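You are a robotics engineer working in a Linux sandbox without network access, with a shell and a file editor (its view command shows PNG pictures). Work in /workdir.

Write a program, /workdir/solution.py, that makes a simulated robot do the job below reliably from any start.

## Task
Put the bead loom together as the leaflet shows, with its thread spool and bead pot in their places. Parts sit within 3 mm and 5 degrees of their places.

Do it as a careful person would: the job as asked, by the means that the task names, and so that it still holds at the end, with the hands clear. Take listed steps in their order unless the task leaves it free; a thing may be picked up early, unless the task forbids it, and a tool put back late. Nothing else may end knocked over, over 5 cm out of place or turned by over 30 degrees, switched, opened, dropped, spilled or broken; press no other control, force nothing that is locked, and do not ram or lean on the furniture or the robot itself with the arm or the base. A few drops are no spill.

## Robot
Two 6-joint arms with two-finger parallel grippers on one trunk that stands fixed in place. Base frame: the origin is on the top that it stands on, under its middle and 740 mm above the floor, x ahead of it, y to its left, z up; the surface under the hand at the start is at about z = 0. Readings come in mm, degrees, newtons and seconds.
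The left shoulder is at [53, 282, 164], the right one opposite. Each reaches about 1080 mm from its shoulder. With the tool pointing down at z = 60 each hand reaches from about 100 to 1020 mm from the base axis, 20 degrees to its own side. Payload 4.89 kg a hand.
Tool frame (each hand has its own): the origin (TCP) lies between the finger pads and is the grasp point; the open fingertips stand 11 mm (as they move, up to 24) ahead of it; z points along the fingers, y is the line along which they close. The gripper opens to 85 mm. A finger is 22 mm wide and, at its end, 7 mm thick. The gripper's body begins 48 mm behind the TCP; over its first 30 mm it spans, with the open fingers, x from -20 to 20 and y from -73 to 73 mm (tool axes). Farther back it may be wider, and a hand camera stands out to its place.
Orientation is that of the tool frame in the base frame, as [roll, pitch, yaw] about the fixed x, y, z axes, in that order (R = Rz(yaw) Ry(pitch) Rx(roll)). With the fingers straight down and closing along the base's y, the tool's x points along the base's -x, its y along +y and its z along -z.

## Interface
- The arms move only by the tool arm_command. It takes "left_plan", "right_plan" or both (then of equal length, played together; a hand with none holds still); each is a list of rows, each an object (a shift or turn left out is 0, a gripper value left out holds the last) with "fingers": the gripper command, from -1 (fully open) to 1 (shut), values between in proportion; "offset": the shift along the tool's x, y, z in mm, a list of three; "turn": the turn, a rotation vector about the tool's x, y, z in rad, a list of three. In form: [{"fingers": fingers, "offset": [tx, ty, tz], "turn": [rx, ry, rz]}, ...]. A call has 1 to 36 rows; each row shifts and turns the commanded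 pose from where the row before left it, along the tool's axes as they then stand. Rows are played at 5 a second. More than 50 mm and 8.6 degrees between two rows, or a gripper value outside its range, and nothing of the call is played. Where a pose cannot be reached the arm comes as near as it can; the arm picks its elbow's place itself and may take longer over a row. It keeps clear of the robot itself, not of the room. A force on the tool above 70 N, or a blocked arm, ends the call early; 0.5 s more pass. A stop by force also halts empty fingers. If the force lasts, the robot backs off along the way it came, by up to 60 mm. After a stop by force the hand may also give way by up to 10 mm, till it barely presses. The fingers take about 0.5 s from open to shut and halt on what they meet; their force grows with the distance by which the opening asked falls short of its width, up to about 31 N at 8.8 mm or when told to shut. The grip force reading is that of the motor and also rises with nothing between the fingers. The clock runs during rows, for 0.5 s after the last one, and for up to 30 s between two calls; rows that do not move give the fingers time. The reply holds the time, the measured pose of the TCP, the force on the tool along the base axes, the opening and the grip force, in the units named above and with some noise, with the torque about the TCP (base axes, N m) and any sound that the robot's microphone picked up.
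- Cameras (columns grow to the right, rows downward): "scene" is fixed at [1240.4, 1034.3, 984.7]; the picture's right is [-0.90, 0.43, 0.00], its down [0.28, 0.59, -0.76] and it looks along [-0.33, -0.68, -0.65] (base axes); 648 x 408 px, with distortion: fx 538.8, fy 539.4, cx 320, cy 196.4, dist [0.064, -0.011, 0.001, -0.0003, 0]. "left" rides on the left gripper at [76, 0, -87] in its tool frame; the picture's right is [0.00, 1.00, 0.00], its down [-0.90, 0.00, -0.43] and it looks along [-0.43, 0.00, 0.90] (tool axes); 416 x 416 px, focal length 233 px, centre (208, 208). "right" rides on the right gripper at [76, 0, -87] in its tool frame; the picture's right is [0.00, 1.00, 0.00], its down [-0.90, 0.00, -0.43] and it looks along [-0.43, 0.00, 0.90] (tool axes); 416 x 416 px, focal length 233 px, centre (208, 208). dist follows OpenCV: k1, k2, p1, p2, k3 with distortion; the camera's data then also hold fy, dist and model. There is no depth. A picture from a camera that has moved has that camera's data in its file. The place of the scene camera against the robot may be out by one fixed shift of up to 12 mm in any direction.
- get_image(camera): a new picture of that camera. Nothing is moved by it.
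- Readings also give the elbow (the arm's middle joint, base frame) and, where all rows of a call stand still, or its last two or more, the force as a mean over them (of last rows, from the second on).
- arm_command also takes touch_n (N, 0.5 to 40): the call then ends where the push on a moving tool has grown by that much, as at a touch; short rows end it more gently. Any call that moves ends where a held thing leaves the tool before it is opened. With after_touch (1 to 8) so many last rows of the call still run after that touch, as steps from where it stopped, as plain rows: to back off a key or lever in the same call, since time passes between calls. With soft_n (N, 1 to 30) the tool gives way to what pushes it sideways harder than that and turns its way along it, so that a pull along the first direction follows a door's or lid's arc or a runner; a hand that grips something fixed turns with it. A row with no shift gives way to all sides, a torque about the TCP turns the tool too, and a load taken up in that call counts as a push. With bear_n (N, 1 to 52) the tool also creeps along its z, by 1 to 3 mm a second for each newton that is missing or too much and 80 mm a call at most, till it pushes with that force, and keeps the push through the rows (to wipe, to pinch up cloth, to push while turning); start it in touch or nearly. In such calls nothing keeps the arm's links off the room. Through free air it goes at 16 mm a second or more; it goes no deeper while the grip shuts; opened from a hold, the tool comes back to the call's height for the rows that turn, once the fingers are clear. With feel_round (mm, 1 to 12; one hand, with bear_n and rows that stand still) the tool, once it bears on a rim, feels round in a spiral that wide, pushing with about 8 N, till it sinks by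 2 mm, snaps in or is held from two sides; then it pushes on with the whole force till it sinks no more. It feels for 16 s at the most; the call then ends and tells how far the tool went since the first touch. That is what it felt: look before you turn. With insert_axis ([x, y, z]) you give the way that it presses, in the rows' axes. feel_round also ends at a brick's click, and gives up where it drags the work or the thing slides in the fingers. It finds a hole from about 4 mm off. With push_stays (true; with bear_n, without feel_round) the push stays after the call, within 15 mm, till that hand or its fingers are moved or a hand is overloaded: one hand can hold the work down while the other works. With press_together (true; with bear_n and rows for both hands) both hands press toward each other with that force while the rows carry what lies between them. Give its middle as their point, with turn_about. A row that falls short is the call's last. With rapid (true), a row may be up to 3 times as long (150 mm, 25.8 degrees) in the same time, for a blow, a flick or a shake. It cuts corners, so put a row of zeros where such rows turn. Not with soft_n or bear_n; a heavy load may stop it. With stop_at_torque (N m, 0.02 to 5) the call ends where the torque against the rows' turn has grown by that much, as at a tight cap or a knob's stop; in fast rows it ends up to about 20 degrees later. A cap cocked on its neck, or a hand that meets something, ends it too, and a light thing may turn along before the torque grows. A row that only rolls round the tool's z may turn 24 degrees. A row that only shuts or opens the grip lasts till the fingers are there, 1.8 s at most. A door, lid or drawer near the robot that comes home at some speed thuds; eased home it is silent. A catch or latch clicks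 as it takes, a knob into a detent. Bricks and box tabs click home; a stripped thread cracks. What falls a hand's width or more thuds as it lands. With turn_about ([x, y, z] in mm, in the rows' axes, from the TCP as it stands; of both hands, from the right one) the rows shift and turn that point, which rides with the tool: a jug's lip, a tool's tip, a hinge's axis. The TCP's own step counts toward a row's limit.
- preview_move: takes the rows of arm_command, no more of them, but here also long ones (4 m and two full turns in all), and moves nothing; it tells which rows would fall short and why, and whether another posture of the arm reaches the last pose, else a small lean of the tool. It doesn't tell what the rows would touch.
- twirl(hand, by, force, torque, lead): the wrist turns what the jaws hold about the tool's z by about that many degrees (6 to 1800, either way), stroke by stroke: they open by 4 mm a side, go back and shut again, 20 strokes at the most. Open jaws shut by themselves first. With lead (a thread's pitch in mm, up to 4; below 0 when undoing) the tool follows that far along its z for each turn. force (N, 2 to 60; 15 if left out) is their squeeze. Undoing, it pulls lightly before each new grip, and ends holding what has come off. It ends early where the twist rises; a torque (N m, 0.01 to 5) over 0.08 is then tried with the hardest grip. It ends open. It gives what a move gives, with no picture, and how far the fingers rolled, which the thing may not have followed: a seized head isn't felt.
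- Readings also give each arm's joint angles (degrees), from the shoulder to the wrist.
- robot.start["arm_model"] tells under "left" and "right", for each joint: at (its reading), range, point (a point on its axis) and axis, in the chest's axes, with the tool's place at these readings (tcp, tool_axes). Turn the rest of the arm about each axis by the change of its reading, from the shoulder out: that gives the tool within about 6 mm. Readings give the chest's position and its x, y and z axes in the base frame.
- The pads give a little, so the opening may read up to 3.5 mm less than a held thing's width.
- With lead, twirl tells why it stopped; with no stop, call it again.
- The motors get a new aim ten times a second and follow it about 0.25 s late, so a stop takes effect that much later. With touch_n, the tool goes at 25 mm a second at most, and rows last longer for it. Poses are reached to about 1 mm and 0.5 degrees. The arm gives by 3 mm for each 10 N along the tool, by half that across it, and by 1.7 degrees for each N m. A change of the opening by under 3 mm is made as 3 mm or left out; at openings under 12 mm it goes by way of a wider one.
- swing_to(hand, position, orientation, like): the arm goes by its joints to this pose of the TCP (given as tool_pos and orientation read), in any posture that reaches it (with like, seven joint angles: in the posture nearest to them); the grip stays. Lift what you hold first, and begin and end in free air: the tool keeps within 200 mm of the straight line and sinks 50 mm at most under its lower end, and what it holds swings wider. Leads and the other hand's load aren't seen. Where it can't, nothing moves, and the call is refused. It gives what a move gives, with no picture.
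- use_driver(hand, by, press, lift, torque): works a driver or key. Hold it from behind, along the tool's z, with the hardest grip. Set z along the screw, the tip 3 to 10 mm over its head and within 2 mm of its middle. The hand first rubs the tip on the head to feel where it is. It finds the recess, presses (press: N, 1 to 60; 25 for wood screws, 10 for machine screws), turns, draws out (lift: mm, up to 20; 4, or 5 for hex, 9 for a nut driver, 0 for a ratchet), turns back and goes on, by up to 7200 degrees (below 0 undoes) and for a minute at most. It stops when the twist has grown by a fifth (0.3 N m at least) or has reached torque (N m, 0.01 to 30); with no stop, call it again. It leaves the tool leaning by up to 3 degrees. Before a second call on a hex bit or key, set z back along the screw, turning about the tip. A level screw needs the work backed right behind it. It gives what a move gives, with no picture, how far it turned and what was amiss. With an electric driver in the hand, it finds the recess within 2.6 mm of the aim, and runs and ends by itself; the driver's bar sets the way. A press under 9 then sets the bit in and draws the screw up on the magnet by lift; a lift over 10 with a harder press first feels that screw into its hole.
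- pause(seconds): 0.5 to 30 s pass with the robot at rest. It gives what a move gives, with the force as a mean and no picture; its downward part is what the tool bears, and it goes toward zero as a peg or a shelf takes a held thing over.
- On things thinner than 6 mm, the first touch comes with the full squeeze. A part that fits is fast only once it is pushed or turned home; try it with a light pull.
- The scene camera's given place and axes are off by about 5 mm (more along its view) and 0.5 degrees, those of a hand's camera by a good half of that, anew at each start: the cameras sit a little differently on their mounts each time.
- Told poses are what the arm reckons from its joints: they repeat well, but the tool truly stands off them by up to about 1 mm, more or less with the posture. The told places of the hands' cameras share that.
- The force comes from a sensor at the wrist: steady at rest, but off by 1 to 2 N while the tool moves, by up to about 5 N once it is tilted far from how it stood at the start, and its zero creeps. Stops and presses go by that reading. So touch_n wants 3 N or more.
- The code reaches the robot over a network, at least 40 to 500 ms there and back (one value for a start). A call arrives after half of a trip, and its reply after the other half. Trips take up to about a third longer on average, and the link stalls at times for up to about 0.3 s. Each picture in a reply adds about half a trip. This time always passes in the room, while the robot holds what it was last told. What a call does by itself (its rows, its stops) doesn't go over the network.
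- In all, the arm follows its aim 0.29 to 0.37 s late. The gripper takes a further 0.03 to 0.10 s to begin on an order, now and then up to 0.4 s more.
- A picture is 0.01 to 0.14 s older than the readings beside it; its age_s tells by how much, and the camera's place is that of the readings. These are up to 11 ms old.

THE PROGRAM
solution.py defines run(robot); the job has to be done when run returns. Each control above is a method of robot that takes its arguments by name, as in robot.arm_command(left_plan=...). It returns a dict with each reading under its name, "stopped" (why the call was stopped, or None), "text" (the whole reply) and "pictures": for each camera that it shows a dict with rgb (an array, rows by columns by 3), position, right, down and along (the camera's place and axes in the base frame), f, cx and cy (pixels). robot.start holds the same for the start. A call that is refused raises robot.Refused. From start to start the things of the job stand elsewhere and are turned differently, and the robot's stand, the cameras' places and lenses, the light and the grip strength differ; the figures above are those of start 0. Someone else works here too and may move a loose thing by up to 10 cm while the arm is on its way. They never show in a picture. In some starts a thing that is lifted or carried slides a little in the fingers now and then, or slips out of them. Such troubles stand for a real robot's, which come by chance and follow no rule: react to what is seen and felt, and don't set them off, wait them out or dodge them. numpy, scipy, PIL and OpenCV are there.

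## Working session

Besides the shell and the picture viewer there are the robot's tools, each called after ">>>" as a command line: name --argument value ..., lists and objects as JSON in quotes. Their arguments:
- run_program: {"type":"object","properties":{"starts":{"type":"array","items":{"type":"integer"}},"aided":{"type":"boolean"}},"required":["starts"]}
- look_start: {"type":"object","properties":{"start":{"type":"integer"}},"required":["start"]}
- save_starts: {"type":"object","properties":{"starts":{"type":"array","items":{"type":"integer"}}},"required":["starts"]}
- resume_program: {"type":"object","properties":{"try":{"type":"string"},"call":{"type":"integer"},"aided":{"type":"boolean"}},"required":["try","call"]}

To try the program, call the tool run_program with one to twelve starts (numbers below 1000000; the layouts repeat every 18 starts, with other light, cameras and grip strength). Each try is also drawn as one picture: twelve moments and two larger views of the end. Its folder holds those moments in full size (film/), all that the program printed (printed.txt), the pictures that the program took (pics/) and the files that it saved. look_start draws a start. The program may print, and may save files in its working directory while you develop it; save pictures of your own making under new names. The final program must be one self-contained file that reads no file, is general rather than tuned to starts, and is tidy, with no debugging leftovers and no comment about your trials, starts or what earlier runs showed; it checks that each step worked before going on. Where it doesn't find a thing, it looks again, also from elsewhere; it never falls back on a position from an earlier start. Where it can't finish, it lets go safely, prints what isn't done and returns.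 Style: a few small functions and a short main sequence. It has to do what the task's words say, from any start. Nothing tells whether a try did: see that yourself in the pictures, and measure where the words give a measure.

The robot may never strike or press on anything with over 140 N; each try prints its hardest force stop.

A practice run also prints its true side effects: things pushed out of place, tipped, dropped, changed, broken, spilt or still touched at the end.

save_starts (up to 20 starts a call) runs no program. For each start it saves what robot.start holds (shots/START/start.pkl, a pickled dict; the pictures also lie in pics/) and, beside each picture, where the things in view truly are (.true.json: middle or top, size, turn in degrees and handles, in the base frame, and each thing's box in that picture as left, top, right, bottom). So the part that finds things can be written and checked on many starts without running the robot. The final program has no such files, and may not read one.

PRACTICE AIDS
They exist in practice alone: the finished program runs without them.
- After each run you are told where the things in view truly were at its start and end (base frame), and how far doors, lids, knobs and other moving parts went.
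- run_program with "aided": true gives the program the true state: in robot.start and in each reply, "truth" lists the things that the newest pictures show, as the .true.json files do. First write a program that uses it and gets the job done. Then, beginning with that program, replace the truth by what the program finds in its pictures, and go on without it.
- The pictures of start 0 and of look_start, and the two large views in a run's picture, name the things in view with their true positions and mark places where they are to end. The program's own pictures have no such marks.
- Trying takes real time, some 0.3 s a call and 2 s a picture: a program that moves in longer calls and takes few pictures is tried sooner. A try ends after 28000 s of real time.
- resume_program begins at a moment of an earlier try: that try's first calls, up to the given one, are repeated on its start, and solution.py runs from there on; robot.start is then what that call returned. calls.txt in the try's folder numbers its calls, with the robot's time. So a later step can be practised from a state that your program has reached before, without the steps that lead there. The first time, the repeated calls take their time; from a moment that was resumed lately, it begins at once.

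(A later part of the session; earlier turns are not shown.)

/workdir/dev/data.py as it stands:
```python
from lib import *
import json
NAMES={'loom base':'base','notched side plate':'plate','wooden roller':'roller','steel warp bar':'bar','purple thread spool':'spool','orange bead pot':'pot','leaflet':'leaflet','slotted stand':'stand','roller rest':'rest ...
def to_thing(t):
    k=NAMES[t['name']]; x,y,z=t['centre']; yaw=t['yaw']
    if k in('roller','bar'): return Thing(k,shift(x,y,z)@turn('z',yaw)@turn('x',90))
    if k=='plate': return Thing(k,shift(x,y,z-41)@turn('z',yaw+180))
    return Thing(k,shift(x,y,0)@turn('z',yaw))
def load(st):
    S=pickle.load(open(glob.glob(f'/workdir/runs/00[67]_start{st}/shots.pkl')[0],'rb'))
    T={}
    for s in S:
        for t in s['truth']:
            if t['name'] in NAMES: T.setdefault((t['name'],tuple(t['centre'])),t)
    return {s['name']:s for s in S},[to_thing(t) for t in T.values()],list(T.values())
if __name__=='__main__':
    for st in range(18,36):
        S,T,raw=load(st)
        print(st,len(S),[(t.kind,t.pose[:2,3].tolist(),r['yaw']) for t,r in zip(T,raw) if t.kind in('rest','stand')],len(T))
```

```bash
cd /workdir; cat src/f_hand.py src/g_job.py dev/z.py dev/lib.py
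```

```text
# ---------------------------------------------------------------- moving

class Setback(Exception):
    """A step did not work out."""


def straight(start, end):
    """Poses along the straight way from one pose to another."""
    return np.array([start @ step_pose(share * step_between(start, end)) for share in np.linspace(0, 1, 9)])


def rows_along(poses, stride):
    """Rows that lead through closely spaced poses, gently at both ends and by at most stride mm each."""
    steps = np.array([step_between(a, b) for a, b in zip(poses, poses[1:])])
    lengths = np.maximum(np.linalg.norm(steps[:, :3], axis=1), 330 * np.linalg.norm(steps[:, 3:], axis=1))
    ends = np.r_[0, np.cumsum(lengths + 1e-6)]
    count = int(np.ceil(ends[-1] / stride)) + 2 * (ends[-1] > stride)
    speeds = np.minimum(np.minimum(np.arange(count), np.arange(count)[::-1]) + 1, 3)
    stops = np.interp(np.r_[0, np.cumsum(speeds)] / speeds.sum() * ends[-1], ends, np.arange(len(ends)))
    index = np.minimum(stops.astype(int), len(steps) - 1)
    poses = [poses[i] @ step_pose((stop - i) * steps[i]) for i, stop in zip(index, stops)]
    steps = [step_between(a, b).tolist() for a, b in zip(poses, poses[1:])]
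    return [{"offset": step[:3], "turn": step[3:]} for step in steps]


class Hand:
    """One arm with its gripper and camera."""

    def __init__(self, robot, side):
        self.robot, self.side, self.reading, self.camera = robot, side, robot.start, Camera()
        self.held = self.hold = self.width = None      # the thing in the fingers, its pose in the tool's frame, its width

    @property
    def pose(self):
        return shift(*self.reading[self.side + "_tool_pos"]) @ turn("xyz", *self.reading[self.side + "_orientation"])

    @property
    def gap(self):
        return self.reading[self.side + "_finger_gap"]

    def command(self, rows, **options):
        """Plays the rows; tells whether they ended at a touch."""
        for first in range(0, len(rows), 36):
            try:
                self.reading = self.robot.arm_command(**{self.side + "_plan": rows[first:first + 36]}, **options)
            except self.robot.Refused as refusal:
                raise Setback(f"the {self.side} arm refused a move: {refusal}")
            note(self.side, self.reading["time"], len(rows), options, self.pose[:3, 3].round(1), self.gap, self.reading[self.side + "_force"], (self.reading["stopped"] or "")[:110])
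            stop = self.reading["stopped"] or ""
            if self.held:
                self.held.pose = self.pose @ self.hold
                if self.gap < self.width / 2 or "left the tool" in stop:
                    kind, self.held = self.held.kind, None
                    raise Setback(f"the {kind} slipped out of the fingers")
            if "as was asked" in stop:
                return True
            if stop and "feel_round" not in options:
                raise Setback(f"the {self.side} arm {stop}")
        return False

    def follow(self, poses, stride, **options):
        """Moves through closely spaced poses; tells whether it ended at a touch."""
        return self.command(rows_along(poses, stride) + [{}], **options)

    def slide(self, pose, stride=15.0, **options):
        return self.follow(straight(self.pose, pose), stride, **options)

    def travel(self, pose, things):
        """Moves to a pose by a way that is clear of the things."""
        balls = finger_balls(round(self.gap))
        if self.held:
            balls = np.vstack([balls] + [solid.at(self.hold).balls() for solid in SHAPES[self.held.kind]])
        start, end = joints_for(self.side, self.pose, 12), joints_for(self.side, pose, 6)
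        others = [thing for thing in things if thing is not self.held]
        route = np.isfinite(start + end).all() and find_route(self.side, start, end, balls, others)
        if not route:
            raise Setback(f"the {self.side} arm has no free way")
        for a, b in zip([start] + route, route):
            self.follow(arm_at(self.side, joint_line(a, b))[0], 32 if self.held else 45)
        if np.linalg.norm(self.pose[:3, 3] - pose[:3, 3]) > 10:
            raise Setback(f"the {self.side} arm fell short")

    def set_gap(self, gap):
        self.command([{"fingers": float(np.clip(1 - gap / 42.5, -1, 1))}, {}])

    def grasp(self, thing, grip):
        """Moves in on a thing by touch, and shuts the fingers on it."""
        tool = thing.pose @ grip.tool
        self.slide(tool @ shift(0, 0, -45))
        self.slide(tool, 5, touch_n=4)
        if np.linalg.norm(self.pose[:3, 3] - tool[:3, 3]) > 5:
            raise Setback(f"the fingers met something on their way to the {thing.kind}")
        self.set_gap(0)
        if not max(grip.width - 6, 1) < self.gap < grip.width + 3:
            raise Setback(f"the fingers did not shut on the {thing.kind}")
        self.held, self.hold, self.width = thing, inverse(grip.tool), grip.width

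    def release(self, opening, back_off):
        self.held = None
        self.set_gap(opening)
        self.slide(self.pose @ shift(0, 0, -back_off), 10)

    def view(self):
        picture = self.robot.get_image(camera=self.side)["pictures"][self.side]
        return View(picture, self.camera, [solid.at(self.pose, 1) for solid in finger_solids(self.gap) + PALM])


# ---------------------------------------------------------------- the job

PARKED = (400, -560, 450, 0, 0)      # x, y, z, turn and lean of the right hand; the left one mirrors it
LOOKOUTS = [(450, -260, 450, 0, 0), (480, -520, 430, 0, 15), (720, -560, 310, 35, -20), (820, -560, 310, 100, -20),
            (820, -200, 310, 100, -20), (720, -30, 310, 35, -20), (820, -300, 310, -100, -20)]


def hover(side, x, y, z, yaw, lean):
    mirror = SIDES[side][1]
    return shift(x, mirror * y, z) @ turn("z", mirror * yaw) @ turn("y", lean) @ DOWN


def best_transfer(parts, targets, options):
    """The cheapest transfer of one of the parts to one of the targets, and the shoves that have to come first."""
    best, limit = (None, []), 30.0
    for (shoves, things), part in product(options, parts):
        transfer = plan_transfer(part, targets, things, limit - SHOVE_COST * len(shoves))
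        if transfer:
            best, limit = (transfer, shoves), transfer.cost + SHOVE_COST * len(shoves)
    return best


class Job:
    def __init__(self, robot):
        self.hands, self.room = {side: Hand(robot, side) for side in SIDES}, Room()
        self.chance = np.random.default_rng(0)
        self.busy = None        # the hand that is out over the table
        self.homes = {}         # where each leaflet stood before it was first moved
        self.looks = 0

    def use(self, side):
        """Parks the other hand, so that this one has the table to itself."""
        if self.busy and self.busy.side != side:
            self.park()
        self.busy = self.hands[side]
        return self.busy

    def park(self):
        if self.busy:
            self.busy.travel(hover(self.busy.side, *PARKED), self.room.things)
        self.busy = None

    def look_round(self, side):
        """Pictures of one half of the table, from other places each time."""
        hand, views = self.use(side), []
        hand.set_gap(0)
        for lookout in LOOKOUTS:
            change = self.chance.uniform(-1, 1, 5) * [30, 50, 0, 20, 0] * (self.looks > 0)
            with suppress(Setback):
                hand.travel(hover(side, *(lookout + change)), self.room.things)
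                views.append(hand.view())
        if hand.camera.grey is None:
            hand.camera.grey = commonest_grey(views)
        return views

    def survey(self):
        """Finds out where everything is, looking again while something is missing."""
        views = []
        for _ in range(3):
            views += [view for side in sorted(SIDES, key=lambda side: self.hands[side] is not self.busy)
                      for view in self.look_round(side)]
            self.looks += 1
            self.room.take_stock(views)
            audit("survey", self.room)
            if not self.room.missing():
                break

    def confirm(self, thing, view):
        """Corrects a thing's pose, and first that of what it sits in, from close by."""
        holders = [other for other in self.room.things if thing in self.room.riders(other)]
        for each in holders + [thing]:
            if not self.room.recheck(each, [view]):
                raise Setback(f"the {each.kind} is not where it was")

    def stopovers(self, part):
        """Poses in which a part could be set down on the table, at random."""
        room = self.room
        clearance = np.minimum(ground_clearance(room.besides(part)), ndimage.distance_transform_edt(room.top & room.ground) * CELL)
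        spots = CELLS[(clearance > BOUNDS[part.kind].half.max() + 25) & (np.abs(CELLS[..., 0] - 780) < 130)]
        for spot in self.chance.permutation(spots)[:60]:
            yield shift(*spot) @ turn("z", self.chance.uniform(0, 360)) @ self.chance.choice(ATTITUDES[part.kind])

    def plan_detour(self, parts, seats, options):
        """A transfer that sets a part down where it can be taken with another grip, and the shoves before it."""
        detours = []
        for part in parts:
            for pose in self.stopovers(part):
                there, shoves = best_transfer([part], [pose], options)
                if there and len(detours) < 6:
                    stand_in = Thing(part.kind, pose)
                    later = [(each, [thing for thing in things if thing is not part]) for each, things in options]
                    onward = best_transfer([stand_in], seats, later)[0]
                    detours += [(there.cost + SHOVE_COST * len(shoves) + onward.cost, there, shoves)] if onward else []
        return min(detours, key=itemgetter(0))[1:] if detours else (None, [])

    def take(self, hand, transfer):
        """Picks a part up, if it lies as planned. Tells whether it did."""
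        part, grip = transfer.part, transfer.grip
        planned, symmetry = part.pose, inverse(part.pose) @ transfer.source
        hand.set_gap(grip.opening)
        hand.travel(transfer.source @ grip.tool @ shift(0, 0, -BACK_OFF), self.room.things)
        self.confirm(part, hand.view())
        audit("before grip", self.room, part)
        if max(mismatch(part.kind, part.pose, planned)) > 7 or any(part in self.room.riders(base) for base in self.room.all("base")):
            return False
        part.pose = part.pose @ symmetry
        hand.grasp(part, grip)
        hand.slide(moved(hand.pose, RISE[part.kind] * UP), 6)
        return True

    def check_hold(self, hand, view):
        """Corrects the pose of the held part, which may have sunk in the fingers."""
        spread = leeway((0.4, 1.2, 0.4), (0.4, 0.8, 0.4), hand.pose)
        spread[:, 2] = np.r_[7 * UP, 0, 0, 0]
        pose = locate(hand.held, [view], self.room.besides(hand.held), spread)
        if pose is not None:
            hand.held.pose, hand.hold = pose, inverse(hand.pose) @ pose

    def lower(self, hand, target):
        """Lowers the held part onto a target by touch, feeling for the seat if it has one. Tells whether it got there."""
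        part = hand.held
        holders = [thing for thing in self.room.things
                   if any(sits_at(Thing(part.kind, target), seat) for seat in seats_in(thing, part.kind))]
        frame = holders[0] if holders else Thing(part.kind, target)
        place = inverse(frame.pose) @ target

        def tool_at(height):
            return moved(frame.pose @ place, height * UP) @ inverse(hand.hold)

        def height():
            return part.pose[2, 3] - target[2, 3]

        hand.travel(tool_at(RISE[part.kind]), self.room.things)
        for attempt in range(3):
            for stop in (RISE[part.kind], ENTRY[part.kind] + 5):
                hand.slide(tool_at(stop), 5, touch_n=4)
                view = hand.view()
                self.check_hold(hand, view)
                for holder in holders:
                    self.confirm(holder, view)
                audit("aiming", self.room, part, *holders)
            hand.slide(tool_at(height()), 3)
            touched = hand.slide(tool_at(-8), 2, touch_n=4)
            if holders and touched and height() > 3:
                hand.command([{}, {}], bear_n=10, feel_round=4 + 2 * attempt, insert_axis=(-hand.pose[2, :3]).tolist())
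            note("height", height())
            if not holders or height() < ENTRY[part.kind] / 2:
                return True
            hand.slide(moved(hand.pose, (ENTRY[part.kind] + 8 - height()) * UP), 5)
        return False

    def transfer(self, transfer):
        """Moves a part to its target and checks it there; a part that won't go in is put back."""
        hand, part = self.use(transfer.side), transfer.part
        if not self.take(hand, transfer):
            return
        source = moved(part.pose, -RISE[part.kind] * UP)
        try:
            if not self.lower(hand, transfer.target):
                raise Setback(f"the {part.kind} does not go in")
        except Setback:
            if hand.held:
                hand.slide(moved(hand.pose, 20 * UP), 5)
                self.lower(hand, source)
            raise
        hand.release(transfer.grip.opening, BACK_OFF)
        view = hand.view()
        for base in self.room.all("base"):
            self.room.recheck(base, [view])
        if not self.room.recheck(part, [view]):
            raise Setback(f"the {part.kind} is not where it was put")
        audit("released", self.room, part)

    def shove(self, shove):
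        """Pinches a leaflet by its top edge and slides it along its way."""
        hand, leaflet, grip = self.use(shove.side), shove.leaflet, shove.grip
        hand.set_gap(grip.opening)
        hand.travel(leaflet.pose @ grip.tool @ shift(0, 0, -PINCH_BACK_OFF), self.room.things)
        self.confirm(leaflet, hand.view())
        audit("before pinch", self.room, leaflet)
        if near(shove.way[0])(leaflet.pose) > 15:
            return
        self.homes.setdefault(leaflet, leaflet.pose)
        hand.grasp(leaflet, grip)
        way = moved(shove.way, SKIM * UP) @ grip.tool
        try:
            hand.slide(moved(hand.pose, SKIM * UP), 4)
            hand.follow(np.vstack([[hand.pose], way[3:]]), 20)
            hand.slide(moved(way[-1], -(SKIM + 4) * UP), 3, touch_n=5)
        finally:
            leaflet.pose = moved(leaflet.pose, -leaflet.pose[2, 3] * UP)
        hand.release(grip.opening, PINCH_BACK_OFF)
        self.confirm(leaflet, hand.view())
        audit("shoved", self.room, leaflet)

    def assemble(self):
        """Takes the next step in building the loom. Tells whether there was one."""
        parts, seats = self.room.open_work()
        if not parts:
            return False
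        options = clearings(self.room)
        transfer, shoves = best_transfer(parts, seats, options)
        if not transfer:
            transfer, shoves = self.plan_detour(parts, seats, options)
        note("==== PLAN", parts[0].kind, transfer and (transfer.side, round(transfer.cost, 1), transfer.source[:3, 3], transfer.target[:3, 3], (transfer.source @ transfer.grip.tool)[:3, 2], (transfer.target @ transfer.grip.tool)[:3, 2]), [(s.side, s.way[-1][:2, 3]) for s in shoves])
        if shoves:
            self.shove(shoves[0])
        elif transfer:
            self.transfer(transfer)
        return bool(transfer)

    def displaced(self, by):
        return [leaflet for leaflet, home in self.homes.items() if near(home)(leaflet.pose) > by]

    def tidy(self):
        """Slides a leaflet back to where it stood, the one moved last if it can. Tells whether there was one."""
        shoves = [plan_shove(leaflet, near(self.homes[leaflet]), self.room.things, self.room) for leaflet in self.displaced(28)[::-1]]
        shoves = [shove for shove in shoves if shove and near(shove.way[0])(shove.way[-1]) > 12]
        if shoves:
            self.shove(min(shoves, key=lambda shove: near(self.homes[shove.leaflet])(shove.way[-1]) > 25))
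        return bool(shoves)

    def let_go(self):
        """Gets the busy hand free: sets down what it still holds, opens and backs away."""
        hand = self.busy
        if hand and hand.held:
            with suppress(Setback):
                hand.slide(moved(hand.pose, -corners_of(hand.held.solids())[:, 2].min() * UP - 5 * UP), 4, touch_n=4)
        if hand:
            with suppress(Setback):
                hand.release(hand.gap + 12, BACK_OFF)

    def persist(self, step, tries):
        """Repeats a step while there is one to take, taking stock anew after each setback."""
        for _ in range(tries):
            try:
                if self.room.in_doubt:
                    self.survey()
                if not step():
                    return
            except Setback as setback:
                print(f"Setback: {setback}.")
                note("SETBACK", setback)
                self.let_go()
                self.room.in_doubt = True

    def undone(self):
        """What the last look showed to be left to do."""
        room = self.room
        seated = [part.kind for base in room.all("base") for part in room.riders(base)]
        return ([f"{len(places) - seated.count(kind)} x {kind} not in place" for kind, places in PLACES.items()
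                 if seated.count(kind) < len(places)] + ["a leaflet is not back in its place"] * bool(self.displaced(45)))


def run(robot):
    job = Job(robot)
    for _ in range(3):
        job.persist(job.assemble, 40)
        job.persist(job.tidy, 10)
        job.room.in_doubt = True
        job.persist(job.park, 3)
        if not job.undone():
            print("The loom is put together.")
            return
    print("Not done:", "; ".join(job.undone()))


# ---- development harness
import pickle, time, traceback
np.set_printoptions(precision=1,suppress=True,linewidth=200)
LOG=open('log.txt','w'); T0=time.time()
def note(*a):
    a=[np.r_[x[:3,3],Rotation.from_matrix(x[:3,:3]).as_euler('xyz',degrees=True)] if isinstance(x,np.ndarray) and x.shape==(4,4) else x for x in a]
    print('%4.0f'%(time.time()-T0),*a,file=LOG,flush=True)
NAMES={'loom base':'base','notched side plate':'plate','wooden roller':'roller','steel warp bar':'bar','purple thread spool':'spool','orange bead pot':'pot','leaflet':'leaflet','slotted stand':'stand','roller rest':'rest'}
SHOTS=[]; EVENTS=[]; JOB=[]
def off(thing,truth):
    c=[t for t in truth if NAMES.get(t['name'])==thing.kind]
    if not c: return thing.kind+':?'
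    m=thing.middle+{'base':0,'leaflet':0}.get(thing.kind,0)*UP
    t=min(c,key=lambda t:np.linalg.norm(t['centre']-m)); d=m-t['centre']
    if thing.kind=='leaflet': d[2]=0
    ax=thing.pose[:3,2] if thing.kind in('roller','bar') else thing.pose[:3,0]
    a=np.degrees(np.arctan2(ax[1],ax[0]))-t['yaw']+90*(thing.kind in('roller','bar'))+180*(thing.kind=='plate')
    per=360 if thing.kind in('base','plate','leaflet') else 180
    a=0 if thing.kind in('pot','spool') else (a+per/2)%per-per/2
    return '%s:%.1f,%.1f,%.1f/%.1f'%(thing.kind,*d,a)+('t%d'%t['tilt'] if t['tilt']>1 and thing.kind not in('roller','bar') else '')+'!!'*int(np.linalg.norm(d)>5 or abs(a)>6)
def audit(tag,room,*things):
    EVENTS.append(dict(tag=tag,shot=len(SHOTS),things=[(t.kind,t.pose) for t in room.things],which=[room.things.index(t) for t in things if t in room.things],top=room.top if tag=='survey' else None,ground=room.ground if tag=='survey' else None))
    truth=[t for s in (SHOTS[-14:] if tag=='survey' else SHOTS[-1:]) for t in s['truth'] or []]
    note('AUDIT',tag,*[off(t,truth) for t in things or room.things],*(['MISSING',room.missing()] if room.missing() else []))
_view=Hand.view
def view(self):
    r=self.robot.get_image(camera=self.side)
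    SHOTS.append(dict(hand=self.side,name='x',pic=r['pictures'][self.side],T=self.pose,gap=self.gap,truth=r.get('truth'),held=self.held and (self.held.kind,self.hold),mount=self.camera.mount,grey=self.camera.grey,things=[(t.kind,t.pose) for t in JOB[0].room.things]))
    note('shot',len(SHOTS)-1)
    return View(r['pictures'][self.side],self.camera,[solid.at(self.pose,1) for solid in finger_solids(self.gap)+PALM])
Hand.view=view
_init=Job.__init__
def init(self,robot): _init(self,robot); JOB.append(self)
Job.__init__=init
_run=run
def run(robot):
    try: _run(robot)
    except Exception: note(traceback.format_exc()); raise
    finally:
        pickle.dump(SHOTS,open('shots.pkl','wb')); pickle.dump(EVENTS,open('events.pkl','wb')); note('END')
import glob,pickle,os
_src=''.join(open(f).read() for f in sorted(glob.glob('/workdir/src/*.py')))
def note(*a): print(*a)
def audit(*a): pass
exec(compile(_src,'/workdir/solution_all.py','exec'))
open('/workdir/solution_all.py','w').write(_src)
def overlay(view,things,others=(),scale=3,crop=True,reach=3):
    im=cv2.resize(np.clip(view.rgb*(160/view.camera.grey),0,255).astype('u1')[:,:,::-1],None,fx=scale,fy=scale,interpolation=cv2.INTER_CUBIC)
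    allp=[]
    for t in things:
        e=visible_edges(t,view,others)
        if e is None: continue
        P,g,off,w=match_edges(e,t.pose,view,reach)
        px=(view.project(P)+.5)*scale-.5; allp.append(px)
        for p,o,ww in zip(px,off,w):
            c=(255,0,0) if ww<0.1 else (0,255,0) if abs(o)<0.7 else (0,0,255)
            cv2.circle(im,(int(round(p[0])),int(round(p[1]))),1,c,-1)
    if crop and allp:
        a=np.vstack(allp); lo=np.maximum(a.min(0)-25,0).astype(int); hi=(a.max(0)+25).astype(int)
        im=im[lo[1]:hi[1],lo[0]:hi[0]]
    return im
def tile(ims,out,cell=(400,400),cols=3):
    o=[]
    for im in ims:
        s=min(cell[0]/im.shape[1],cell[1]/im.shape[0])
        im=cv2.resize(im,None,fx=s,fy=s,interpolation=cv2.INTER_AREA if s<1 else cv2.INTER_LINEAR)[:cell[1],:cell[0]]
        c=np.zeros((cell[1],cell[0],3),'u1');c[:im.shape[0],:im.shape[1]]=im;o.append(c)
    while len(o)%cols:o.append(o[0]*0)
    cv2.imwrite(out,np.vstack([np.hstack(o[i:i+cols]) for i in range(0,len(o),cols)]))
```

```bash
cd /workdir; grep -E "AUDIT|PLAN|SETBACK|height" runs/013_start67/log.txt | cut -c1-220 | awk 'NR<=110'
```

```text
  81 AUDIT survey base:1.0,-2.3,-0.0/-0.5 leaflet:-3.1,-2.7,0.0/0.1 rest:0.6,-1.0,0.0/0.3 stand:-0.8,-0.8,-0.5/-0.5 plate:-0.9,-1.4,-0.0/-0.5 plate:-0.8,-1.3,-0.0/-0.5 plate:0.3,-1.2,-0.0/-0.5 plate:0.4,-1.1,-0.0/-0.5 sp
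 148 AUDIT survey base:0.7,-1.8,0.0/-0.4 leaflet:-2.7,-0.8,0.0/0.1 rest:0.6,-0.9,0.0/0.3 stand:-1.0,-0.5,-0.5/-0.4 plate:-1.1,-1.2,-0.0/-0.4 plate:-1.0,-1.1,-0.0/-0.4 plate:0.1,-1.0,-0.0/-0.4 plate:0.2,-0.9,-0.0/-0.4 spo
 229 AUDIT survey base:0.5,-1.6,0.0/-0.4 leaflet:-3.0,-0.7,0.0/0.0 rest:0.4,-0.9,0.0/0.3 stand:-0.9,-0.5,-0.5/-0.4 plate:-1.0,-1.2,-0.0/-0.4 plate:-1.0,-1.1,-0.0/-0.4 plate:0.1,-0.9,-0.0/-0.4 plate:0.2,-0.8,-0.0/-0.4 spo
 230 ==== PLAN plate ('right', np.float64(0.3), array([ 817. , -387.2,    5. ]), array([ 746.7, -138.7,    8. ]), array([-0.,  0., -1.]), array([ 0.,  0., -1.])) []
 243 AUDIT before grip plate:0.9,-0.2,-0.0/-0.3 MISSING ['leaflet']
 258 AUDIT aiming plate:-0.2,-0.4,0.2/0.2 base:-0.8,-1.5,0.0/-0.5 MISSING ['leaflet']
 260 AUDIT aiming plate:-1.0,-1.2,-0.3/0.2 base:1.5,-1.4,0.0/-0.5 MISSING ['leaflet']
 267 height 0.16156153683041552
 269 AUDIT released plate:-1.5,0.2,-0.0/0.4 MISSING ['leaflet']
 270 ==== PLAN plate ('right', np.float64(0.3), array([ 834.8, -343. ,    5. ]), array([743.3, -53.8,   8. ]), array([-0.,  0., -1.]), array([ 0.,  0., -1.])) []
 273 AUDIT before grip plate:1.1,0.3,-0.0/-0.3 MISSING ['leaflet']
 289 AUDIT aiming plate:-0.6,-1.3,-0.7/0.3 base:-1.0,-1.8,0.0/-0.4 MISSING ['leaflet']
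 291 AUDIT aiming plate:-1.4,-0.9,-0.5/0.2 base:-1.1,-1.8,0.0/-0.4 MISSING ['leaflet']
 295 height -0.01855854286523595
 298 AUDIT released plate:-1.0,-0.6,-0.0/-0.4 MISSING ['leaflet']
 298 ==== PLAN plate ('right', np.float64(1.5), array([ 867. , -256.5,    5. ]), array([ 969.2, -132.4,    8. ]), array([ 0.3, -0.1, -0.9]), array([ 0.3,  0. , -0.9])) []
 302 AUDIT before grip plate:-2.6,-0.1,-0.0/0.1 MISSING ['leaflet']
 310 AUDIT aiming plate:-2.2,-1.1,1.3/-0.2 base:-1.3,-1.4,0.0/-0.4 MISSING ['leaflet']
 313 AUDIT aiming plate:-2.6,-1.0,-3.5/-0.2 base:-1.3,-1.5,0.0/-0.3 MISSING ['leaflet']
 316 height -2.7341703006770253
 319 AUDIT released plate:-2.5,-1.8,-0.0/-0.4 MISSING ['leaflet']
 319 ==== PLAN plate ('right', np.float64(4.1), array([ 847.8, -299.4,    5. ]), array([966.1, -48.8,   8. ]), array([ 0.5, -0.2, -0.9]), array([ 0.5,  0. , -0.9])) []
 322 AUDIT before grip plate:-2.3,-0.6,-0.0/-0.6 MISSING ['leaflet']
 335 AUDIT aiming plate:-1.6,-1.3,1.0/-0.4 base:-1.8,-1.4,0.0/-0.4 MISSING ['leaflet']
 337 AUDIT aiming plate:-2.4,-1.1,1.5/-0.4 base:-1.7,-1.2,0.0/-0.3 MISSING ['leaflet']
 341 height 2.100102959945163
 344 AUDIT released plate:-3.4,-1.3,-0.0/-0.3 MISSING ['leaflet']
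 344 ==== PLAN spool ('right', np.float64(2.1), array([ 982.7, -246.6,    0. ]), array([819. , -94.8,  20. ]), array([ 0.3,  0.1, -0.9]), array([ 0.1, -0.3, -0.9])) []
 347 AUDIT before grip spool:-0.5,-1.3,0.0/0.0 MISSING ['leaflet']
 360 AUDIT aiming spool:-1.6,1.0,1.3/0.0 base:-1.5,0.6,0.0/-0.4 MISSING ['leaflet']
 363 AUDIT aiming spool:-2.0,0.1,0.8/0.0 base:-1.8,0.9,0.0/-0.3 MISSING ['leaflet']
 384 height 1.0286270671206417
 388 AUDIT released spool:-1.1,0.8,0.0/0.0 MISSING ['leaflet']
 388 ==== PLAN pot ('left', np.float64(1.0), array([924.6,  50.2,   0. ]), array([882.9, -91.5,  12. ]), array([ 0.3,  0.1, -0.9]), array([ 0.2, -0.2, -0.9])) []
 393 AUDIT before grip pot:-0.8,-1.8,-0.5/0.0 MISSING ['leaflet']
 394 SETBACK the fingers met something on their way to the pot
 439 AUDIT survey base:2.1,-1.9,0.0/-0.2 leaflet:-2.7,-1.7,0.0/0.1 rest:0.1,-1.5,0.0/0.3 stand:-0.5,-1.8,-0.5/0.4 plate:1.7,-2.4,-0.0/-0.2 plate:1.5,-2.5,-0.0/-0.2 plate:1.5,-1.4,-0.0/-0.2 plate:1.7,-1.4,-0.0/0.8 spool:2
 501 AUDIT survey base:3.0,-1.6,0.0/-0.1 leaflet:-2.5,-2.0,0.0/0.1 rest:0.7,-0.6,0.0/0.4 stand:-0.3,-1.4,-0.5/0.5 plate:2.7,-2.3,-0.0/-0.1 plate:2.4,-2.4,-0.0/-0.1 plate:2.4,-0.9,-0.0/-0.1 plate:2.7,-0.9,-0.0/0.9 spool:3
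 584 AUDIT survey base:2.7,-1.8,0.0/-0.1 leaflet:-3.1,-1.8,0.0/0.1 rest:0.7,-0.5,0.0/0.3 stand:-0.2,-1.7,-0.5/0.5 plate:2.3,-2.5,-0.0/-0.1 plate:2.1,-2.5,-0.0/-0.1 plate:2.0,-1.1,-0.0/-0.1 plate:2.3,-1.1,-0.0/0.9 spool:2
 584 ==== PLAN pot ('left', np.float64(1.0), array([924.7,  49.6,   0. ]), array([886.7, -94.3,  12. ]), array([ 0.1, -0.3, -0.9]), array([ 0.2, -0.2, -0.9])) []
 599 AUDIT before grip pot:-0.8,0.7,-0.5/0.0 MISSING ['leaflet']
 611 AUDIT aiming pot:-0.9,0.6,3.7/0.0 base:-0.5,0.6,0.0/-0.3 MISSING ['leaflet']
 614 AUDIT aiming pot:-0.3,-2.6,6.3/0.0!! base:-0.8,0.5,0.0/-0.3 MISSING ['leaflet']
 624 height 33.944624273398134
 628 AUDIT aiming pot:-0.2,-2.9,6.7/0.0t3!! base:-0.9,0.2,0.0/-0.3 MISSING ['leaflet']
 631 AUDIT aiming pot:-0.1,-2.8,11.0/0.0t2!! base:-1.1,0.4,0.0/-0.3 MISSING ['leaflet']
 643 height 19.95023744529479
 647 AUDIT aiming pot:0.3,-2.7,11.8/0.0t2!! base:-0.6,-0.2,0.0/0.0 MISSING ['leaflet']
 650 AUDIT aiming pot:1.3,-3.5,10.0/0.0t2!! base:-0.8,-0.1,0.0/-0.0 MISSING ['leaflet']
 659 height 15.301085231041617
 666 AUDIT aiming pot:-0.8,2.2,0.5/0.0 MISSING ['leaflet']
 669 AUDIT aiming pot:-0.5,2.1,2.3/0.0t4 MISSING ['leaflet']
 671 height 3.7890732961319245
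 671 SETBACK the pot does not go in
 717 AUDIT survey base:0.9,-2.1,0.0/-0.3 leaflet:-2.9,-1.5,0.0/-0.2 rest:1.6,-0.8,0.0/-0.0 stand:-0.6,-2.6,-0.5/0.4 plate:2.5,-3.1,-0.0/0.0 plate:2.0,-3.1,-0.0/0.0 plate:2.0,-2.2,-0.0/0.0 plate:2.5,-2.2,-0.0/0.0 spool:2.
 720 ==== PLAN pot ('left', np.float64(1.1), array([924.7,  47.4,   0.3]), array([882.9, -88.6,  12. ]), array([ 0.3,  0.1, -0.9]), array([ 0.2, -0.2, -0.9])) [('left', array([403.5, 474.1]))]
 731 AUDIT before pinch leaflet:2.1,0.2,0.0/-0.2
 745 AUDIT shoved leaflet:-50.9,-8.3,0.0/0.3!!
 748 ==== PLAN pot ('left', np.float64(1.1), array([924.7,  47.4,   0.3]), array([882.9, -88.6,  12. ]), array([ 0.3,  0.1, -0.9]), array([ 0.2, -0.2, -0.9])) []
 752 AUDIT before grip pot:4.4,1.6,-4.6/0.0!!
 763 AUDIT aiming pot:5.3,-4.9,-4.0/0.0t6!! base:-1.6,1.5,0.0/-0.5
 766 AUDIT aiming pot:3.1,-2.7,-1.2/0.0t5 base:-1.8,1.3,0.0/-0.5
 780 height -0.7612147222877859
 782 AUDIT released pot:-2.8,1.8,-0.5/0.0
 787 ==== PLAN roller ('left', np.float64(1.3), array([721.8, 173.9,  11.5]), array([718.2, -86.9,  56. ]), array([-0., -0., -1.]), array([-0., -0., -1.])) []
 790 AUDIT before grip roller:1.5,-2.0,0.5/-0.7
 800 AUDIT aiming roller:1.6,-1.8,0.0/-0.8 base:1.0,-1.4,0.0/-0.5
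 803 AUDIT aiming roller:1.7,-1.3,0.6/-0.2 base:1.3,-1.4,0.0/-0.6
 808 height 10.677629143911538
 812 AUDIT aiming roller:1.3,-1.1,2.4/-0.6 base:1.5,-1.7,0.0/-0.4
 815 AUDIT aiming roller:1.3,-1.5,1.5/-0.7 base:1.5,-1.5,0.0/-0.1
 818 height 2.5598089760639766
 820 AUDIT released roller:1.6,-0.5,-0.0/-0.5
 828 ==== PLAN roller ('left', np.float64(14.6), array([952.6, 392.7,  16.2]), array([973.6, -87.3,  56. ]), array([ 0. , -0.2, -1. ]), array([ 0.8, -0.2, -0.6])) [('right', array([ 636.4, -505.5])), ('left', array([ 572
 834 AUDIT before pinch leaflet:0.2,-3.3,0.0/0.0
 843 SETBACK the leaflet is not where it was
 877 AUDIT survey base:-1.3,-1.2,0.0/-0.4 leaflet:-1.4,-8.5,0.0/0.2!! rest:0.6,-1.7,0.0/0.2 stand:-0.8,-1.8,-0.5/0.2 plate:-1.8,-0.3,-0.0/-0.4 plate:-0.7,-0.3,-0.0/-0.4 plate:-1.7,-2.0,-0.0/-0.4 plate:-1.9,-2.0,-0.0/-0.4
 881 ==== PLAN pot ('right', np.float64(0.2), array([879.4, -91.4,  13.4]), array([880.7, -87.8,  12. ]), array([ 0. , -0.1, -1. ]), array([ 0.2,  0. , -1. ])) []
 889 AUDIT before grip pot:-4.2,-1.2,1.3/0.0
 895 AUDIT aiming pot:-3.6,-0.8,0.4/0.0t12 base:-2.7,0.3,0.0/-0.3
 897 AUDIT aiming pot:-3.3,-0.8,1.1/0.0t12 base:-2.6,0.3,0.0/-0.4
 914 height 0.7793452684891111
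 916 AUDIT released pot:-2.6,1.0,-0.5/0.0
 921 ==== PLAN roller ('left', np.float64(7.2), array([951.7, 393.6,  16.7]), array([968.4, -85.1,  56. ]), array([ 0., -0., -1.]), array([ 0.6,  0. , -0.8])) []
 926 AUDIT before grip roller:-1.2,-2.0,-0.4/0.2
 934 AUDIT aiming roller:-1.4,-0.5,-1.6/-0.3 base:-3.1,-1.3,0.0/-0.3
 937 AUDIT aiming roller:-1.6,-0.6,-0.9/-0.5 base:-3.1,-1.5,0.0/-0.2
 940 height -1.2722033693626429
 942 AUDIT released roller:-3.1,-0.8,-0.0/-1.0
 947 ==== PLAN bar ('left', np.float64(3.7), array([821.7, 201.2,   6. ]), array([746.4, -90.7,  82.5]), array([ 0., -0., -1.]), array([-0., -0., -1.])) []
 951 AUDIT before grip bar:1.2,-1.5,0.0/-0.9
 959 AUDIT aiming bar:1.3,-0.5,0.9/-0.8 base:1.6,-0.9,0.0/-0.5
 961 AUDIT aiming bar:1.7,-1.3,-2.4/0.1 base:1.4,-1.3,0.0/-0.5
 964 height -0.5556692153235048
 966 AUDIT released bar:1.0,-0.9,-0.5/-0.5
 969 ==== PLAN bar ('left', np.float64(5.3), array([720.9, 333. ,   6. ]), array([941.9, -87.2,  82.5]), array([ 0.1,  0.1, -1. ]), array([ 0.5, -0.2, -0.9])) []
 972 AUDIT before grip bar:1.1,-1.9,0.0/-0.4
 985 AUDIT aiming bar:-1.1,-0.2,-1.2/0.4 base:-2.5,-1.4,0.0/-0.1
 987 AUDIT aiming bar:-1.7,-0.0,-1.5/-0.1 base:-2.7,-1.5,0.0/-0.3
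 991 height -1.5980113561420524
 993 AUDIT released bar:-1.7,-1.4,-0.5/-0.4
 999 SETBACK the leaflet is not where it was
1039 AUDIT survey base:-0.5,-1.2,0.0/-0.5 leaflet:-1.5,-5.9,0.0/0.8!! rest:0.9,-1.7,0.0/0.0 stand:-0.8,-1.7,-0.5/0.2 plate:-0.1,-1.2,-0.0/-0.5 plate:0.2,-1.2,-0.0/-0.5 plate:0.1,-2.2,-0.0/-0.5 plate:-0.1,-2.2,-0.0/-0.5 s
1048 SETBACK the leaflet is not where it was
1087 AUDIT survey base:-0.4,-1.5,0.0/-0.5 leaflet:-1.6,-6.8,0.0/0.6!! rest:0.3,-2.0,0.0/0.1 stand:-0.9,-1.8,-0.5/0.2 plate:-0.0,-1.6,-0.0/-0.5 plate:0.2,-1.6,-0.0/-0.5 plate:0.2,-2.5,-0.0/-0.5 plate:-0.1,-2.5,-0.0/-0.5 s
1095 SETBACK the leaflet is not where it was
1130 AUDIT survey base:-0.6,-1.4,0.0/-0.5 leaflet:-1.5,-3.7,0.0/1.1 rest:1.2,-1.3,0.0/0.2 stand:-1.0,-1.6,-0.5/0.2 plate:-0.2,-1.4,-0.0/-0.5 plate:0.0,-1.4,-0.0/-0.5 plate:0.0,-2.4,-0.0/-0.5 plate:-0.2,-2.4,-0.0/-0.5 spo
1138 SETBACK the leaflet is not where it was
1176 AUDIT survey base:-0.5,-1.2,0.0/-0.5 leaflet:-1.9,-6.9,0.0/0.6!! rest:0.6,-2.1,0.0/0.3 stand:-1.0,-1.9,-0.5/0.2 plate:-0.1,-1.2,-0.0/-0.5 plate:0.1,-1.2,-0.0/-0.5 plate:0.1,-2.2,-0.0/-0.5 plate:-0.1,-2.2,-0.0/-0.5 s
1185 SETBACK the leaflet is not where it was
```

```bash
cd /workdir; ls runs/013_start66 runs/013_start67 runs/013_start66/film | head -60; cat dev/p7.py; cat dev/p1.py | head -50
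```

```text
runs/013_start66:
calls.txt
events.pkl
film
film.png
log.txt
pics
printed.txt
shots.pkl
solution.py

runs/013_start66/film:
00_0s.png
01_54s.png
02_150s.png
03_255s.png
04_396s.png
05_620s.png
06_960s.png
07_1183s.png
08_1468s.png
09_1819s.png
10_2362s.png
11_2920s.png

runs/013_start67:
calls.txt
events.pkl
film
film.png
log.txt
pics
printed.txt
shots.pkl
solution.py
import sys,time; sys.path.insert(0,'/workdir/dev')
from p1 import *
import lib; M=[]
lib.note=lambda *a: M.append(a) if a[0] in('  find','  locate') else None
rng=np.random.default_rng(0)
from collections import defaultdict
R=defaultdict(list); IM=[]
for run in sys.argv[1:]:
    S,cams,V,T=survey(run,('ov',))
    T=[t for t in T]; fit({t:ON_TABLE*.01 for t in T if t.kind in('base','rest','spool','pot')},V,T,True); fit({t:ON_TABLE*.01 for t in T if t.kind in('base','rest','spool','pot')},V,T,True)
    for k,s in enumerate(S):
        tag=[t for t in('pre','lifted','above','near','after') if s['name'].startswith(t)]
        if not tag or s['hand']=='scene': continue
        tag=tag[0]; kind=s['name'][len(tag):]
        if kind=='leaflet' or (kind in('pot','spool') and tag!='pre'): continue
        v=mkview(s,cams[s['hand']]); TT=[to_thing(t) for t in s['truth'] if t['name'] in NAMES]
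        c=[t for t in TT if t.kind==kind]
        if not c: continue
        tip=(s['T']@shift(0,0,55*(tag in('pre','after'))))[:3,3]
        t=min(c,key=lambda t:np.linalg.norm(t.middle-tip)); O=[x for x in TT if x is not t]
        if np.linalg.norm(t.middle-tip)>45: continue
        if s['held']:
            sp=leeway((4,0.4,4),(0.5,4,0.5),s['T']); m=Thing(kind,s['T']@s['held'][1])
        else:
            flat=abs(corners_of(t.solids())[:,2].min())<.3; sp=ON_TABLE if flat else ANYWHERE; m=Thing(kind,t.pose)
        m.pose=nudged(kind,m.pose,sp@rng.normal(size=6)*.35)
        locate(m,[v],O,sp); _,_,merit,pose=M[-1]; f=Thing(kind,pose); d,a=err(f,[t]); o='%.0f:%.0f,%.0f/%.0f'%(100*merit,np.hypot(*d[:2]),d[2],a)
        if tag in('above','near'):
            room=Room(); room.things=O+[f]; b=room.all('base')[0]; tb=Thing('base',b.pose); b.pose=b.pose
            room.recheck(b,[v]); o+='(b%.0f:%.0f)'%(100*M[-1][2],np.linalg.norm(b.middle-tb.middle))
        R[kind,tag].append(o)
        if (np.linalg.norm(d)>3.5 or a>4.5): im=overlay(v,[f],O,2); cv2.putText(im,tag+o,(3,14),0,.5,(0,255,255),1); IM.append(im)
for k in sorted(R): print(*k,*R[k][::2 if k[0]=='plate' else 1])
tile(IM[:18],'/workdir/v/a%s.png'%sys.argv[1][-2:],(300,300),6)
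import sys,time; sys.path.insert(0,'/workdir/dev')
from data import *
np.set_printoptions(precision=1,suppress=True,linewidth=170)
def mkview(s,cam): return View(s['pic'],cam,[x.at(s['T'],2) for x in finger_solids(s['gap'])+PALM])
def survey(run,names=('high','low')):
    S=pickle.load(open(glob.glob(f'/workdir/runs/{run}/shots.pkl')[0],'rb'))
    sv=[s for s in S if s['name'].startswith(names) and s['hand']!='scene']
    cams={h:Camera() for h in SIDES}
    V=[mkview(s,cams[s['hand']]) for s in sv]
    for h,c in cams.items(): c.grey=commonest_grey([v for v in V if v.camera is c])
    T={}
    for s in sv:
        for t in s['truth']:
            if t['name'] in NAMES: T.setdefault((t['name'],tuple(t['centre'])),t)
    return S,cams,V,[to_thing(t) for t in T.values()]
def err(t,T):
    c=[x for x in T if x.kind==t.kind]
    n=min(c,key=lambda x:np.linalg.norm(x.middle-t.middle))
    d=t.middle-n.middle
    if t.kind in('roller','bar','spool'): a=np.degrees(np.arccos(min(1,abs(t.pose[:3,2]@n.pose[:3,2]))))
    elif t.kind=='pot': a=np.degrees(np.arccos(min(1,t.pose[:3,2]@n.pose[:3,2])))
    else:
        a=np.degrees(np.linalg.norm(step_between(t.pose,n.pose)[3:]))
        if t.kind in('stand','rest'): a=min(a,180-a)
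    return d,a
if __name__=='__main__':
  import lib; M=[]
  lib.note=lambda *a: M.append(a) if a[0] in('  find','  locate') else None
  for run in sys.argv[1:]:
    S,cams,V,T=survey(run); out=[]; t0=time.time(); M.clear()
    room=Room(); room.take_stock(V); last=None
    for _,kind,m,pose in M:
        if kind!=last: out.append('|'+kind[:3]); last=kind
        d,a=err(Thing(kind,pose),T) if pose is not None else (0,0)
        out.append('%.0f:%.0f/%.0f'%(100*m,np.linalg.norm(d),a)+'!!'*int(m<FOUND or np.linalg.norm(d)>6))
    print(run[-2:],' '.join(out),'%.0fs'%(time.time()-t0),flush=True)
    pickle.dump((room.top,room.ground,[(t.kind,t.pose) for t in room.things],{h:(c.mount,c.grey) for h,c in cams.items()}),open(f'/tmp/room{run}.pkl','wb'))
```

```bash
cd /workdir; cat dev/data.py; grep -n -E "leaflet" runs/013_start67/log.txt | grep -v AUDIT | head -40 | cut -c1-170; python3 - <<'E'
import pickle
S=pickle.load(open('runs/013_start67/shots.pkl','rb')) if 0 else None
E
```

```text
from lib import *
import json
NAMES={'loom base':'base','notched side plate':'plate','wooden roller':'roller','steel warp bar':'bar','purple thread spool':'spool','orange bead pot':'pot','leaflet':'leaflet','slotted stand':'stand','roller rest':'rest'}
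def to_thing(t):
    k=NAMES[t['name']]; x,y,z=t['centre']; yaw=t['yaw']
    if k in('roller','bar'): return Thing(k,shift(x,y,z)@turn('z',yaw)@turn('x',90))
    if k=='plate': return Thing(k,shift(x,y,z-41)@turn('z',yaw+180))
    return Thing(k,shift(x,y,0)@turn('z',yaw))
def load(st):
    S=pickle.load(open(glob.glob(f'/workdir/runs/00[67]_start{st}/shots.pkl')[0],'rb'))
    T={}
    for s in S:
        for t in s['truth']:
            if t['name'] in NAMES: T.setdefault((t['name'],tuple(t['centre'])),t)
    return {s['name']:s for s in S},[to_thing(t) for t in T.values()],list(T.values())
if __name__=='__main__':
    for st in range(18,36):
        S,T,raw=load(st)
        print(st,len(S),[(t.kind,t.pose[:2,3].tolist(),r['yaw']) for t,r in zip(T,raw) if t.kind in('rest','stand')],len(T))
39:  39     fit leaflet [1067.9  915.   124.1] 0.1 [0.3] False
40:  39     fit leaflet [ 516.9 -216.7  124.1] 0.67 [0.3] False
41:  39     fit leaflet [1013.2  941.4  124.1] 0.06 [0.3] False
42:  40     fit leaflet [1090.6  969.4  124.1] 0.03 [0.3] False
43:  40     fit leaflet [1069.1  915.   124.1] 0.3 [0.3] False
44:  40     fit leaflet [ 517.7 -234.9  124.1] 0.36 [0.2] False
45:  40     fit leaflet [1013.6  948.5  124.1] 0.13 [0.2] False
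46:  40     fit leaflet [1088.8  974.6  124.1] 0.03 [0.2] False
47:  40     fit leaflet [ 517.3 -253.5  124.1] 0.43 [0.2] False
48:  40     fit leaflet [ 516.9 -184.3  124.1] 0.51 [0.2] False
49:  40   find leaflet 0.81 [ 516.3 -216.7    0.     0.     0.    90.1]
50:  42     fit leaflet [1040.1  913.1  124.1] 0.12 [0.3] False
51:  42     fit leaflet [1091.1  961.8  124.1] 0.03 [0.3] False
52:  43     fit leaflet [1011.7  946.3  124.1] 0.06 [0.3] False
53:  43     fit leaflet [1143.6 1005.4  124.1] 0.01 [0.3] False
54:  43     fit leaflet [1045.3  912.5  124.1] 0.34 [0.3] False
55:  43     fit leaflet [1101.   962.5  124.1] 0.05 [0.2] False
56:  43     fit leaflet [1000.4  950.7  124.1] 0.09 [0.2] False
57:  43     fit leaflet [1144.4 1006.2  124.1] 0.01 [0.2] False
58:  43     fit leaflet [1088.9  912.6  124.1] 0.23 [0.3] False
59:  43     fit leaflet [1010.1  911.3  124.1] 0.35 [0.2] False
60:  43   find leaflet 0.47 [1010.1  910.7    0.     0.     0.   179.8]
165: 117     fit leaflet [ 517.3 -214.8  124.1] 0.67 [0.3] False
166: 117     fit leaflet [ 517.3 -243.2  124.1] 0.44 [0.3] False
167: 118     fit leaflet [ 517.  -180.6  124.1] 0.45 [0.3] False
168: 119     fit leaflet [ 517.  -214.6  124.1] 0.63 [0.3] False
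169: 119     fit leaflet [ 517.2 -242.6  124.1] 0.44 [0.3] False
170: 120     fit leaflet [ 517.  -179.7  124.1] 0.45 [0.3] False
171: 120   locate leaflet 0.82 [ 516.7 -214.8    0.     0.     0.    90.1]
172: 124     fit leaflet [1039.9  912.3  124.1] 0.09 [0.3] False
173: 124     fit leaflet [991.5 927.4 124.1] 0.07 [0.3] False
174: 124     fit leaflet [983.7 985.2 124.1] 0.03 [0.3] False
175: 124     fit leaflet [1122.8  979.9  124.1] 0.02 [0.3] False
176: 124     fit leaflet [1044.4  912.3  124.1] 0.21 [0.3] False
177: 124     fit leaflet [979.7 930.7 124.1] 0.11 [0.2] False
178: 125     fit leaflet [992.5 977.4 124.1] 0.07 [0.3] False
179: 125     fit leaflet [1123.3  972.6  124.1] 0.01 [0.2] False
180: 125     fit leaflet [1085.8  915.   124.1] 0.16 [0.3] False
181: 125     fit leaflet [1002.9  912.2  124.1] 0.22 [0.3] False
182: 125   find leaflet 0.35 [1002.9  911.6    0.     0.     0.   179.8]
```

```bash
cd /workdir; grep -n -B8 -A1 "SETBACK the leaflet" runs/013_start67/log.txt | head -50 | cut -c1-170; echo; grep -n -B8 -A1 "SETBACK the leaflet" runs/013_start66/log.txt | head -32 | cut -c1-170
```

```text
1334- 843     fit leaflet [ 638.  -493.2  124. ] 0.35 [0.2] False
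1335- 843     fit leaflet [ 674.4 -496.1  124. ] 0.26 [0.2] False
1336- 843     fit leaflet [ 608.6 -477.9  124. ] 0.36 [0.2] False
1337- 843     fit leaflet [ 580.5 -486.6  124. ] 0.21 [0.2] False
1338- 843     fit leaflet [ 628.5 -488.7  124. ] 0.31 [0.2] False
1339- 843     fit leaflet [ 663.3 -492.2  124. ] 0.26 [0.2] False
1340- 843     fit leaflet [ 595.7 -474.3  124. ] 0.35 [0.2] False
1341- 843   locate leaflet 0.47 [ 608.8 -473.1    0.    -2.5   -0.5  164.8]
1342: 843 SETBACK the leaflet is not where it was
1343- 844 right 1069.3 2 {} [ 607.2 -585.2  324.8] 56.9 [1.1, -0.6, -0.6] 
--
1676- 998     fit leaflet [ 624.7 -486.5  124. ] 0.4 [0.2] False
1677- 998     fit leaflet [ 661.7 -494.9  124. ] 0.23 [0.2] False
1678- 998     fit leaflet [ 594.7 -475.9  124. ] 0.3 [0.2] False
1679- 998     fit leaflet [ 572.5 -490.   124. ] 0.19 [0.2] False
1680- 998     fit leaflet [ 641.8 -479.6  124. ] 0.35 [0.2] False
1681- 998     fit leaflet [ 676.5 -490.   124. ] 0.23 [0.2] False
1682- 999     fit leaflet [ 607.8 -468.6  124. ] 0.34 [0.2] False
1683- 999   locate leaflet 0.5 [ 625.1 -481.6    0.    -2.5   -0.5  162.9]
1684: 999 SETBACK the leaflet is not where it was
1685- 999 right 1339.4 2 {} [ 593.1 -577.7  310.2] 57.3 [0.1, 0.1, -1.0] 
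--
1779-1048     fit leaflet [ 620.8 -483.   124. ] 0.3 [0.2] False
1780-1048     fit leaflet [ 659.9 -491.1  124. ] 0.22 [0.2] False
1781-1048     fit leaflet [ 589.9 -472.7  124. ] 0.26 [0.2] False
1782-1048     fit leaflet [ 566.8 -486.1  124. ] 0.22 [0.3] False
1783-1048     fit leaflet [ 615.1 -481.7  124. ] 0.21 [0.2] False
1784-1048     fit leaflet [ 601.3 -488.5  124. ] 0.21 [0.2] False
1785-1048     fit leaflet [ 532.5 -477.9  124. ] 0.21 [0.2] False
1786-1048   locate leaflet 0.4 [ 621.  -478.2    0.    -2.5   -0.5  164.1]
1787:1048 SETBACK the leaflet is not where it was
1788-1049 right 1420.1 2 {} [ 593.6 -575.9  310.4] 57.3 [0.7, -0.9, -0.3] 
--
1880-1095     fit leaflet [ 620.8 -483.7  124. ] 0.34 [0.2] False
1881-1095     fit leaflet [ 660.8 -492.   124. ] 0.22 [0.2] False
1882-1095     fit leaflet [ 590.9 -474.2  124. ] 0.22 [0.2] False
1883-1095     fit leaflet [ 567.4 -482.9  124. ] 0.22 [0.3] False
1884-1095     fit leaflet [ 613.6 -481.4  124. ] 0.19 [0.2] False
1885-1095     fit leaflet [ 602.5 -485.6  124. ] 0.27 [0.2] False
1886-1095     fit leaflet [ 533.1 -474.2  124. ] 0.22 [0.2] False
1887-1095   locate leaflet 0.43 [ 621.1 -478.9    0.    -2.5   -0.5  163.6]
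1888:1095 SETBACK the leaflet is not where it was
1889-1096 right 1499.6 2 {} [ 593.  -576.5  310.8] 57.3 [1.1, -0.6, -1.3] 
--
1979-1138     fit leaflet [ 620.8 -482.5  124. ] 0.29 [0.2] False
1980-1138     fit leaflet [ 660.9 -490.6  124. ] 0.22 [0.2] False
1981-1138     fit leaflet [ 589.9 -471.7  124. ] 0.27 [0.2] False
1982-1138     fit leaflet [ 573.1 -482.6  124. ] 0.22 [0.3] False
1983-1138     fit leaflet [ 615.2 -481.   124. ] 0.22 [0.2] False
1984-1138     fit leaflet [ 608.8 -482.3  124. ] 0.27 [0.2] False

945- 601 shot 91
946- 601     fit leaflet [417.7 510.6 124. ] 0.35 [0.2] False
947- 601     fit leaflet [385.3 500.6 124. ] 0.32 [0.2] False
948- 601     fit leaflet [457.3 521.9 124. ] 0.32 [0.2] False
949- 601     fit leaflet [407.4 507.6 124. ] 0.37 [0.2] False
950- 601     fit leaflet [377.3 498.1 124. ] 0.44 [0.2] False
951- 601     fit leaflet [443.6 518.4 124. ] 0.31 [0.2] False
952- 601   locate leaflet 0.54 [381.9 500.7   0.    0.2  -2.4  17.9]
953: 601 SETBACK the leaflet is not where it was
954- 602 left 930.6 2 {} [383.5 586.9 314.5] 56.7 [-1.4, -0.2, 1.1] 
--
1204- 728 shot 123
1205- 728     fit leaflet [561.8 206.6 124.1] 0.36 [0.2] False
1206- 728     fit leaflet [563.7 173.7 124.1] 0.29 [0.2] False
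1207- 728     fit leaflet [565.8 245.6 124.1] 0.27 [0.2] False
1208- 728     fit leaflet [572.5 188.1 124.1] 0.21 [0.2] False
1209- 728     fit leaflet [574.9 155.8 124.1] 0.32 [0.2] False
1210- 728     fit leaflet [578.7 225.6 124.1] 0.27 [0.2] False
1211- 728   locate leaflet 0.45 [561.2 206.5  -0.    0.    0.   90.8]
1212: 728 SETBACK the leaflet is not where it was
1213- 729 left 1131.4 2 {} [477.2 202.5 315.1] 57.2 [0.1, 0.9, 0.1] 
--
1295- 778 shot 137
1296- 778     fit leaflet [561.4 214.2 124.1] 0.46 [0.2] False
1297- 778     fit leaflet [562.6 182.6 124.1] 0.35 [0.2] False
1298- 778     fit leaflet [561.2 249.  124.1] 0.37 [0.2] False
1299- 778     fit leaflet [566.2 196.2 124.1] 0.18 [0.2] False
1300- 778     fit leaflet [561.3 158.5 124.1] 0.19 [0.2] False
1301- 778     fit leaflet [570.1 230.5 124.1] 0.24 [0.1] False
1302- 778   locate leaflet 0.56 [560.8 214.2  -0.    0.    0.   90.8]
1303: 778 SETBACK the leaflet is not where it was
1304- 779 left 1216.9 2 {} [476.  205.5 314.1] 57.2 [-0.1, 0.3, -0.2] 
```

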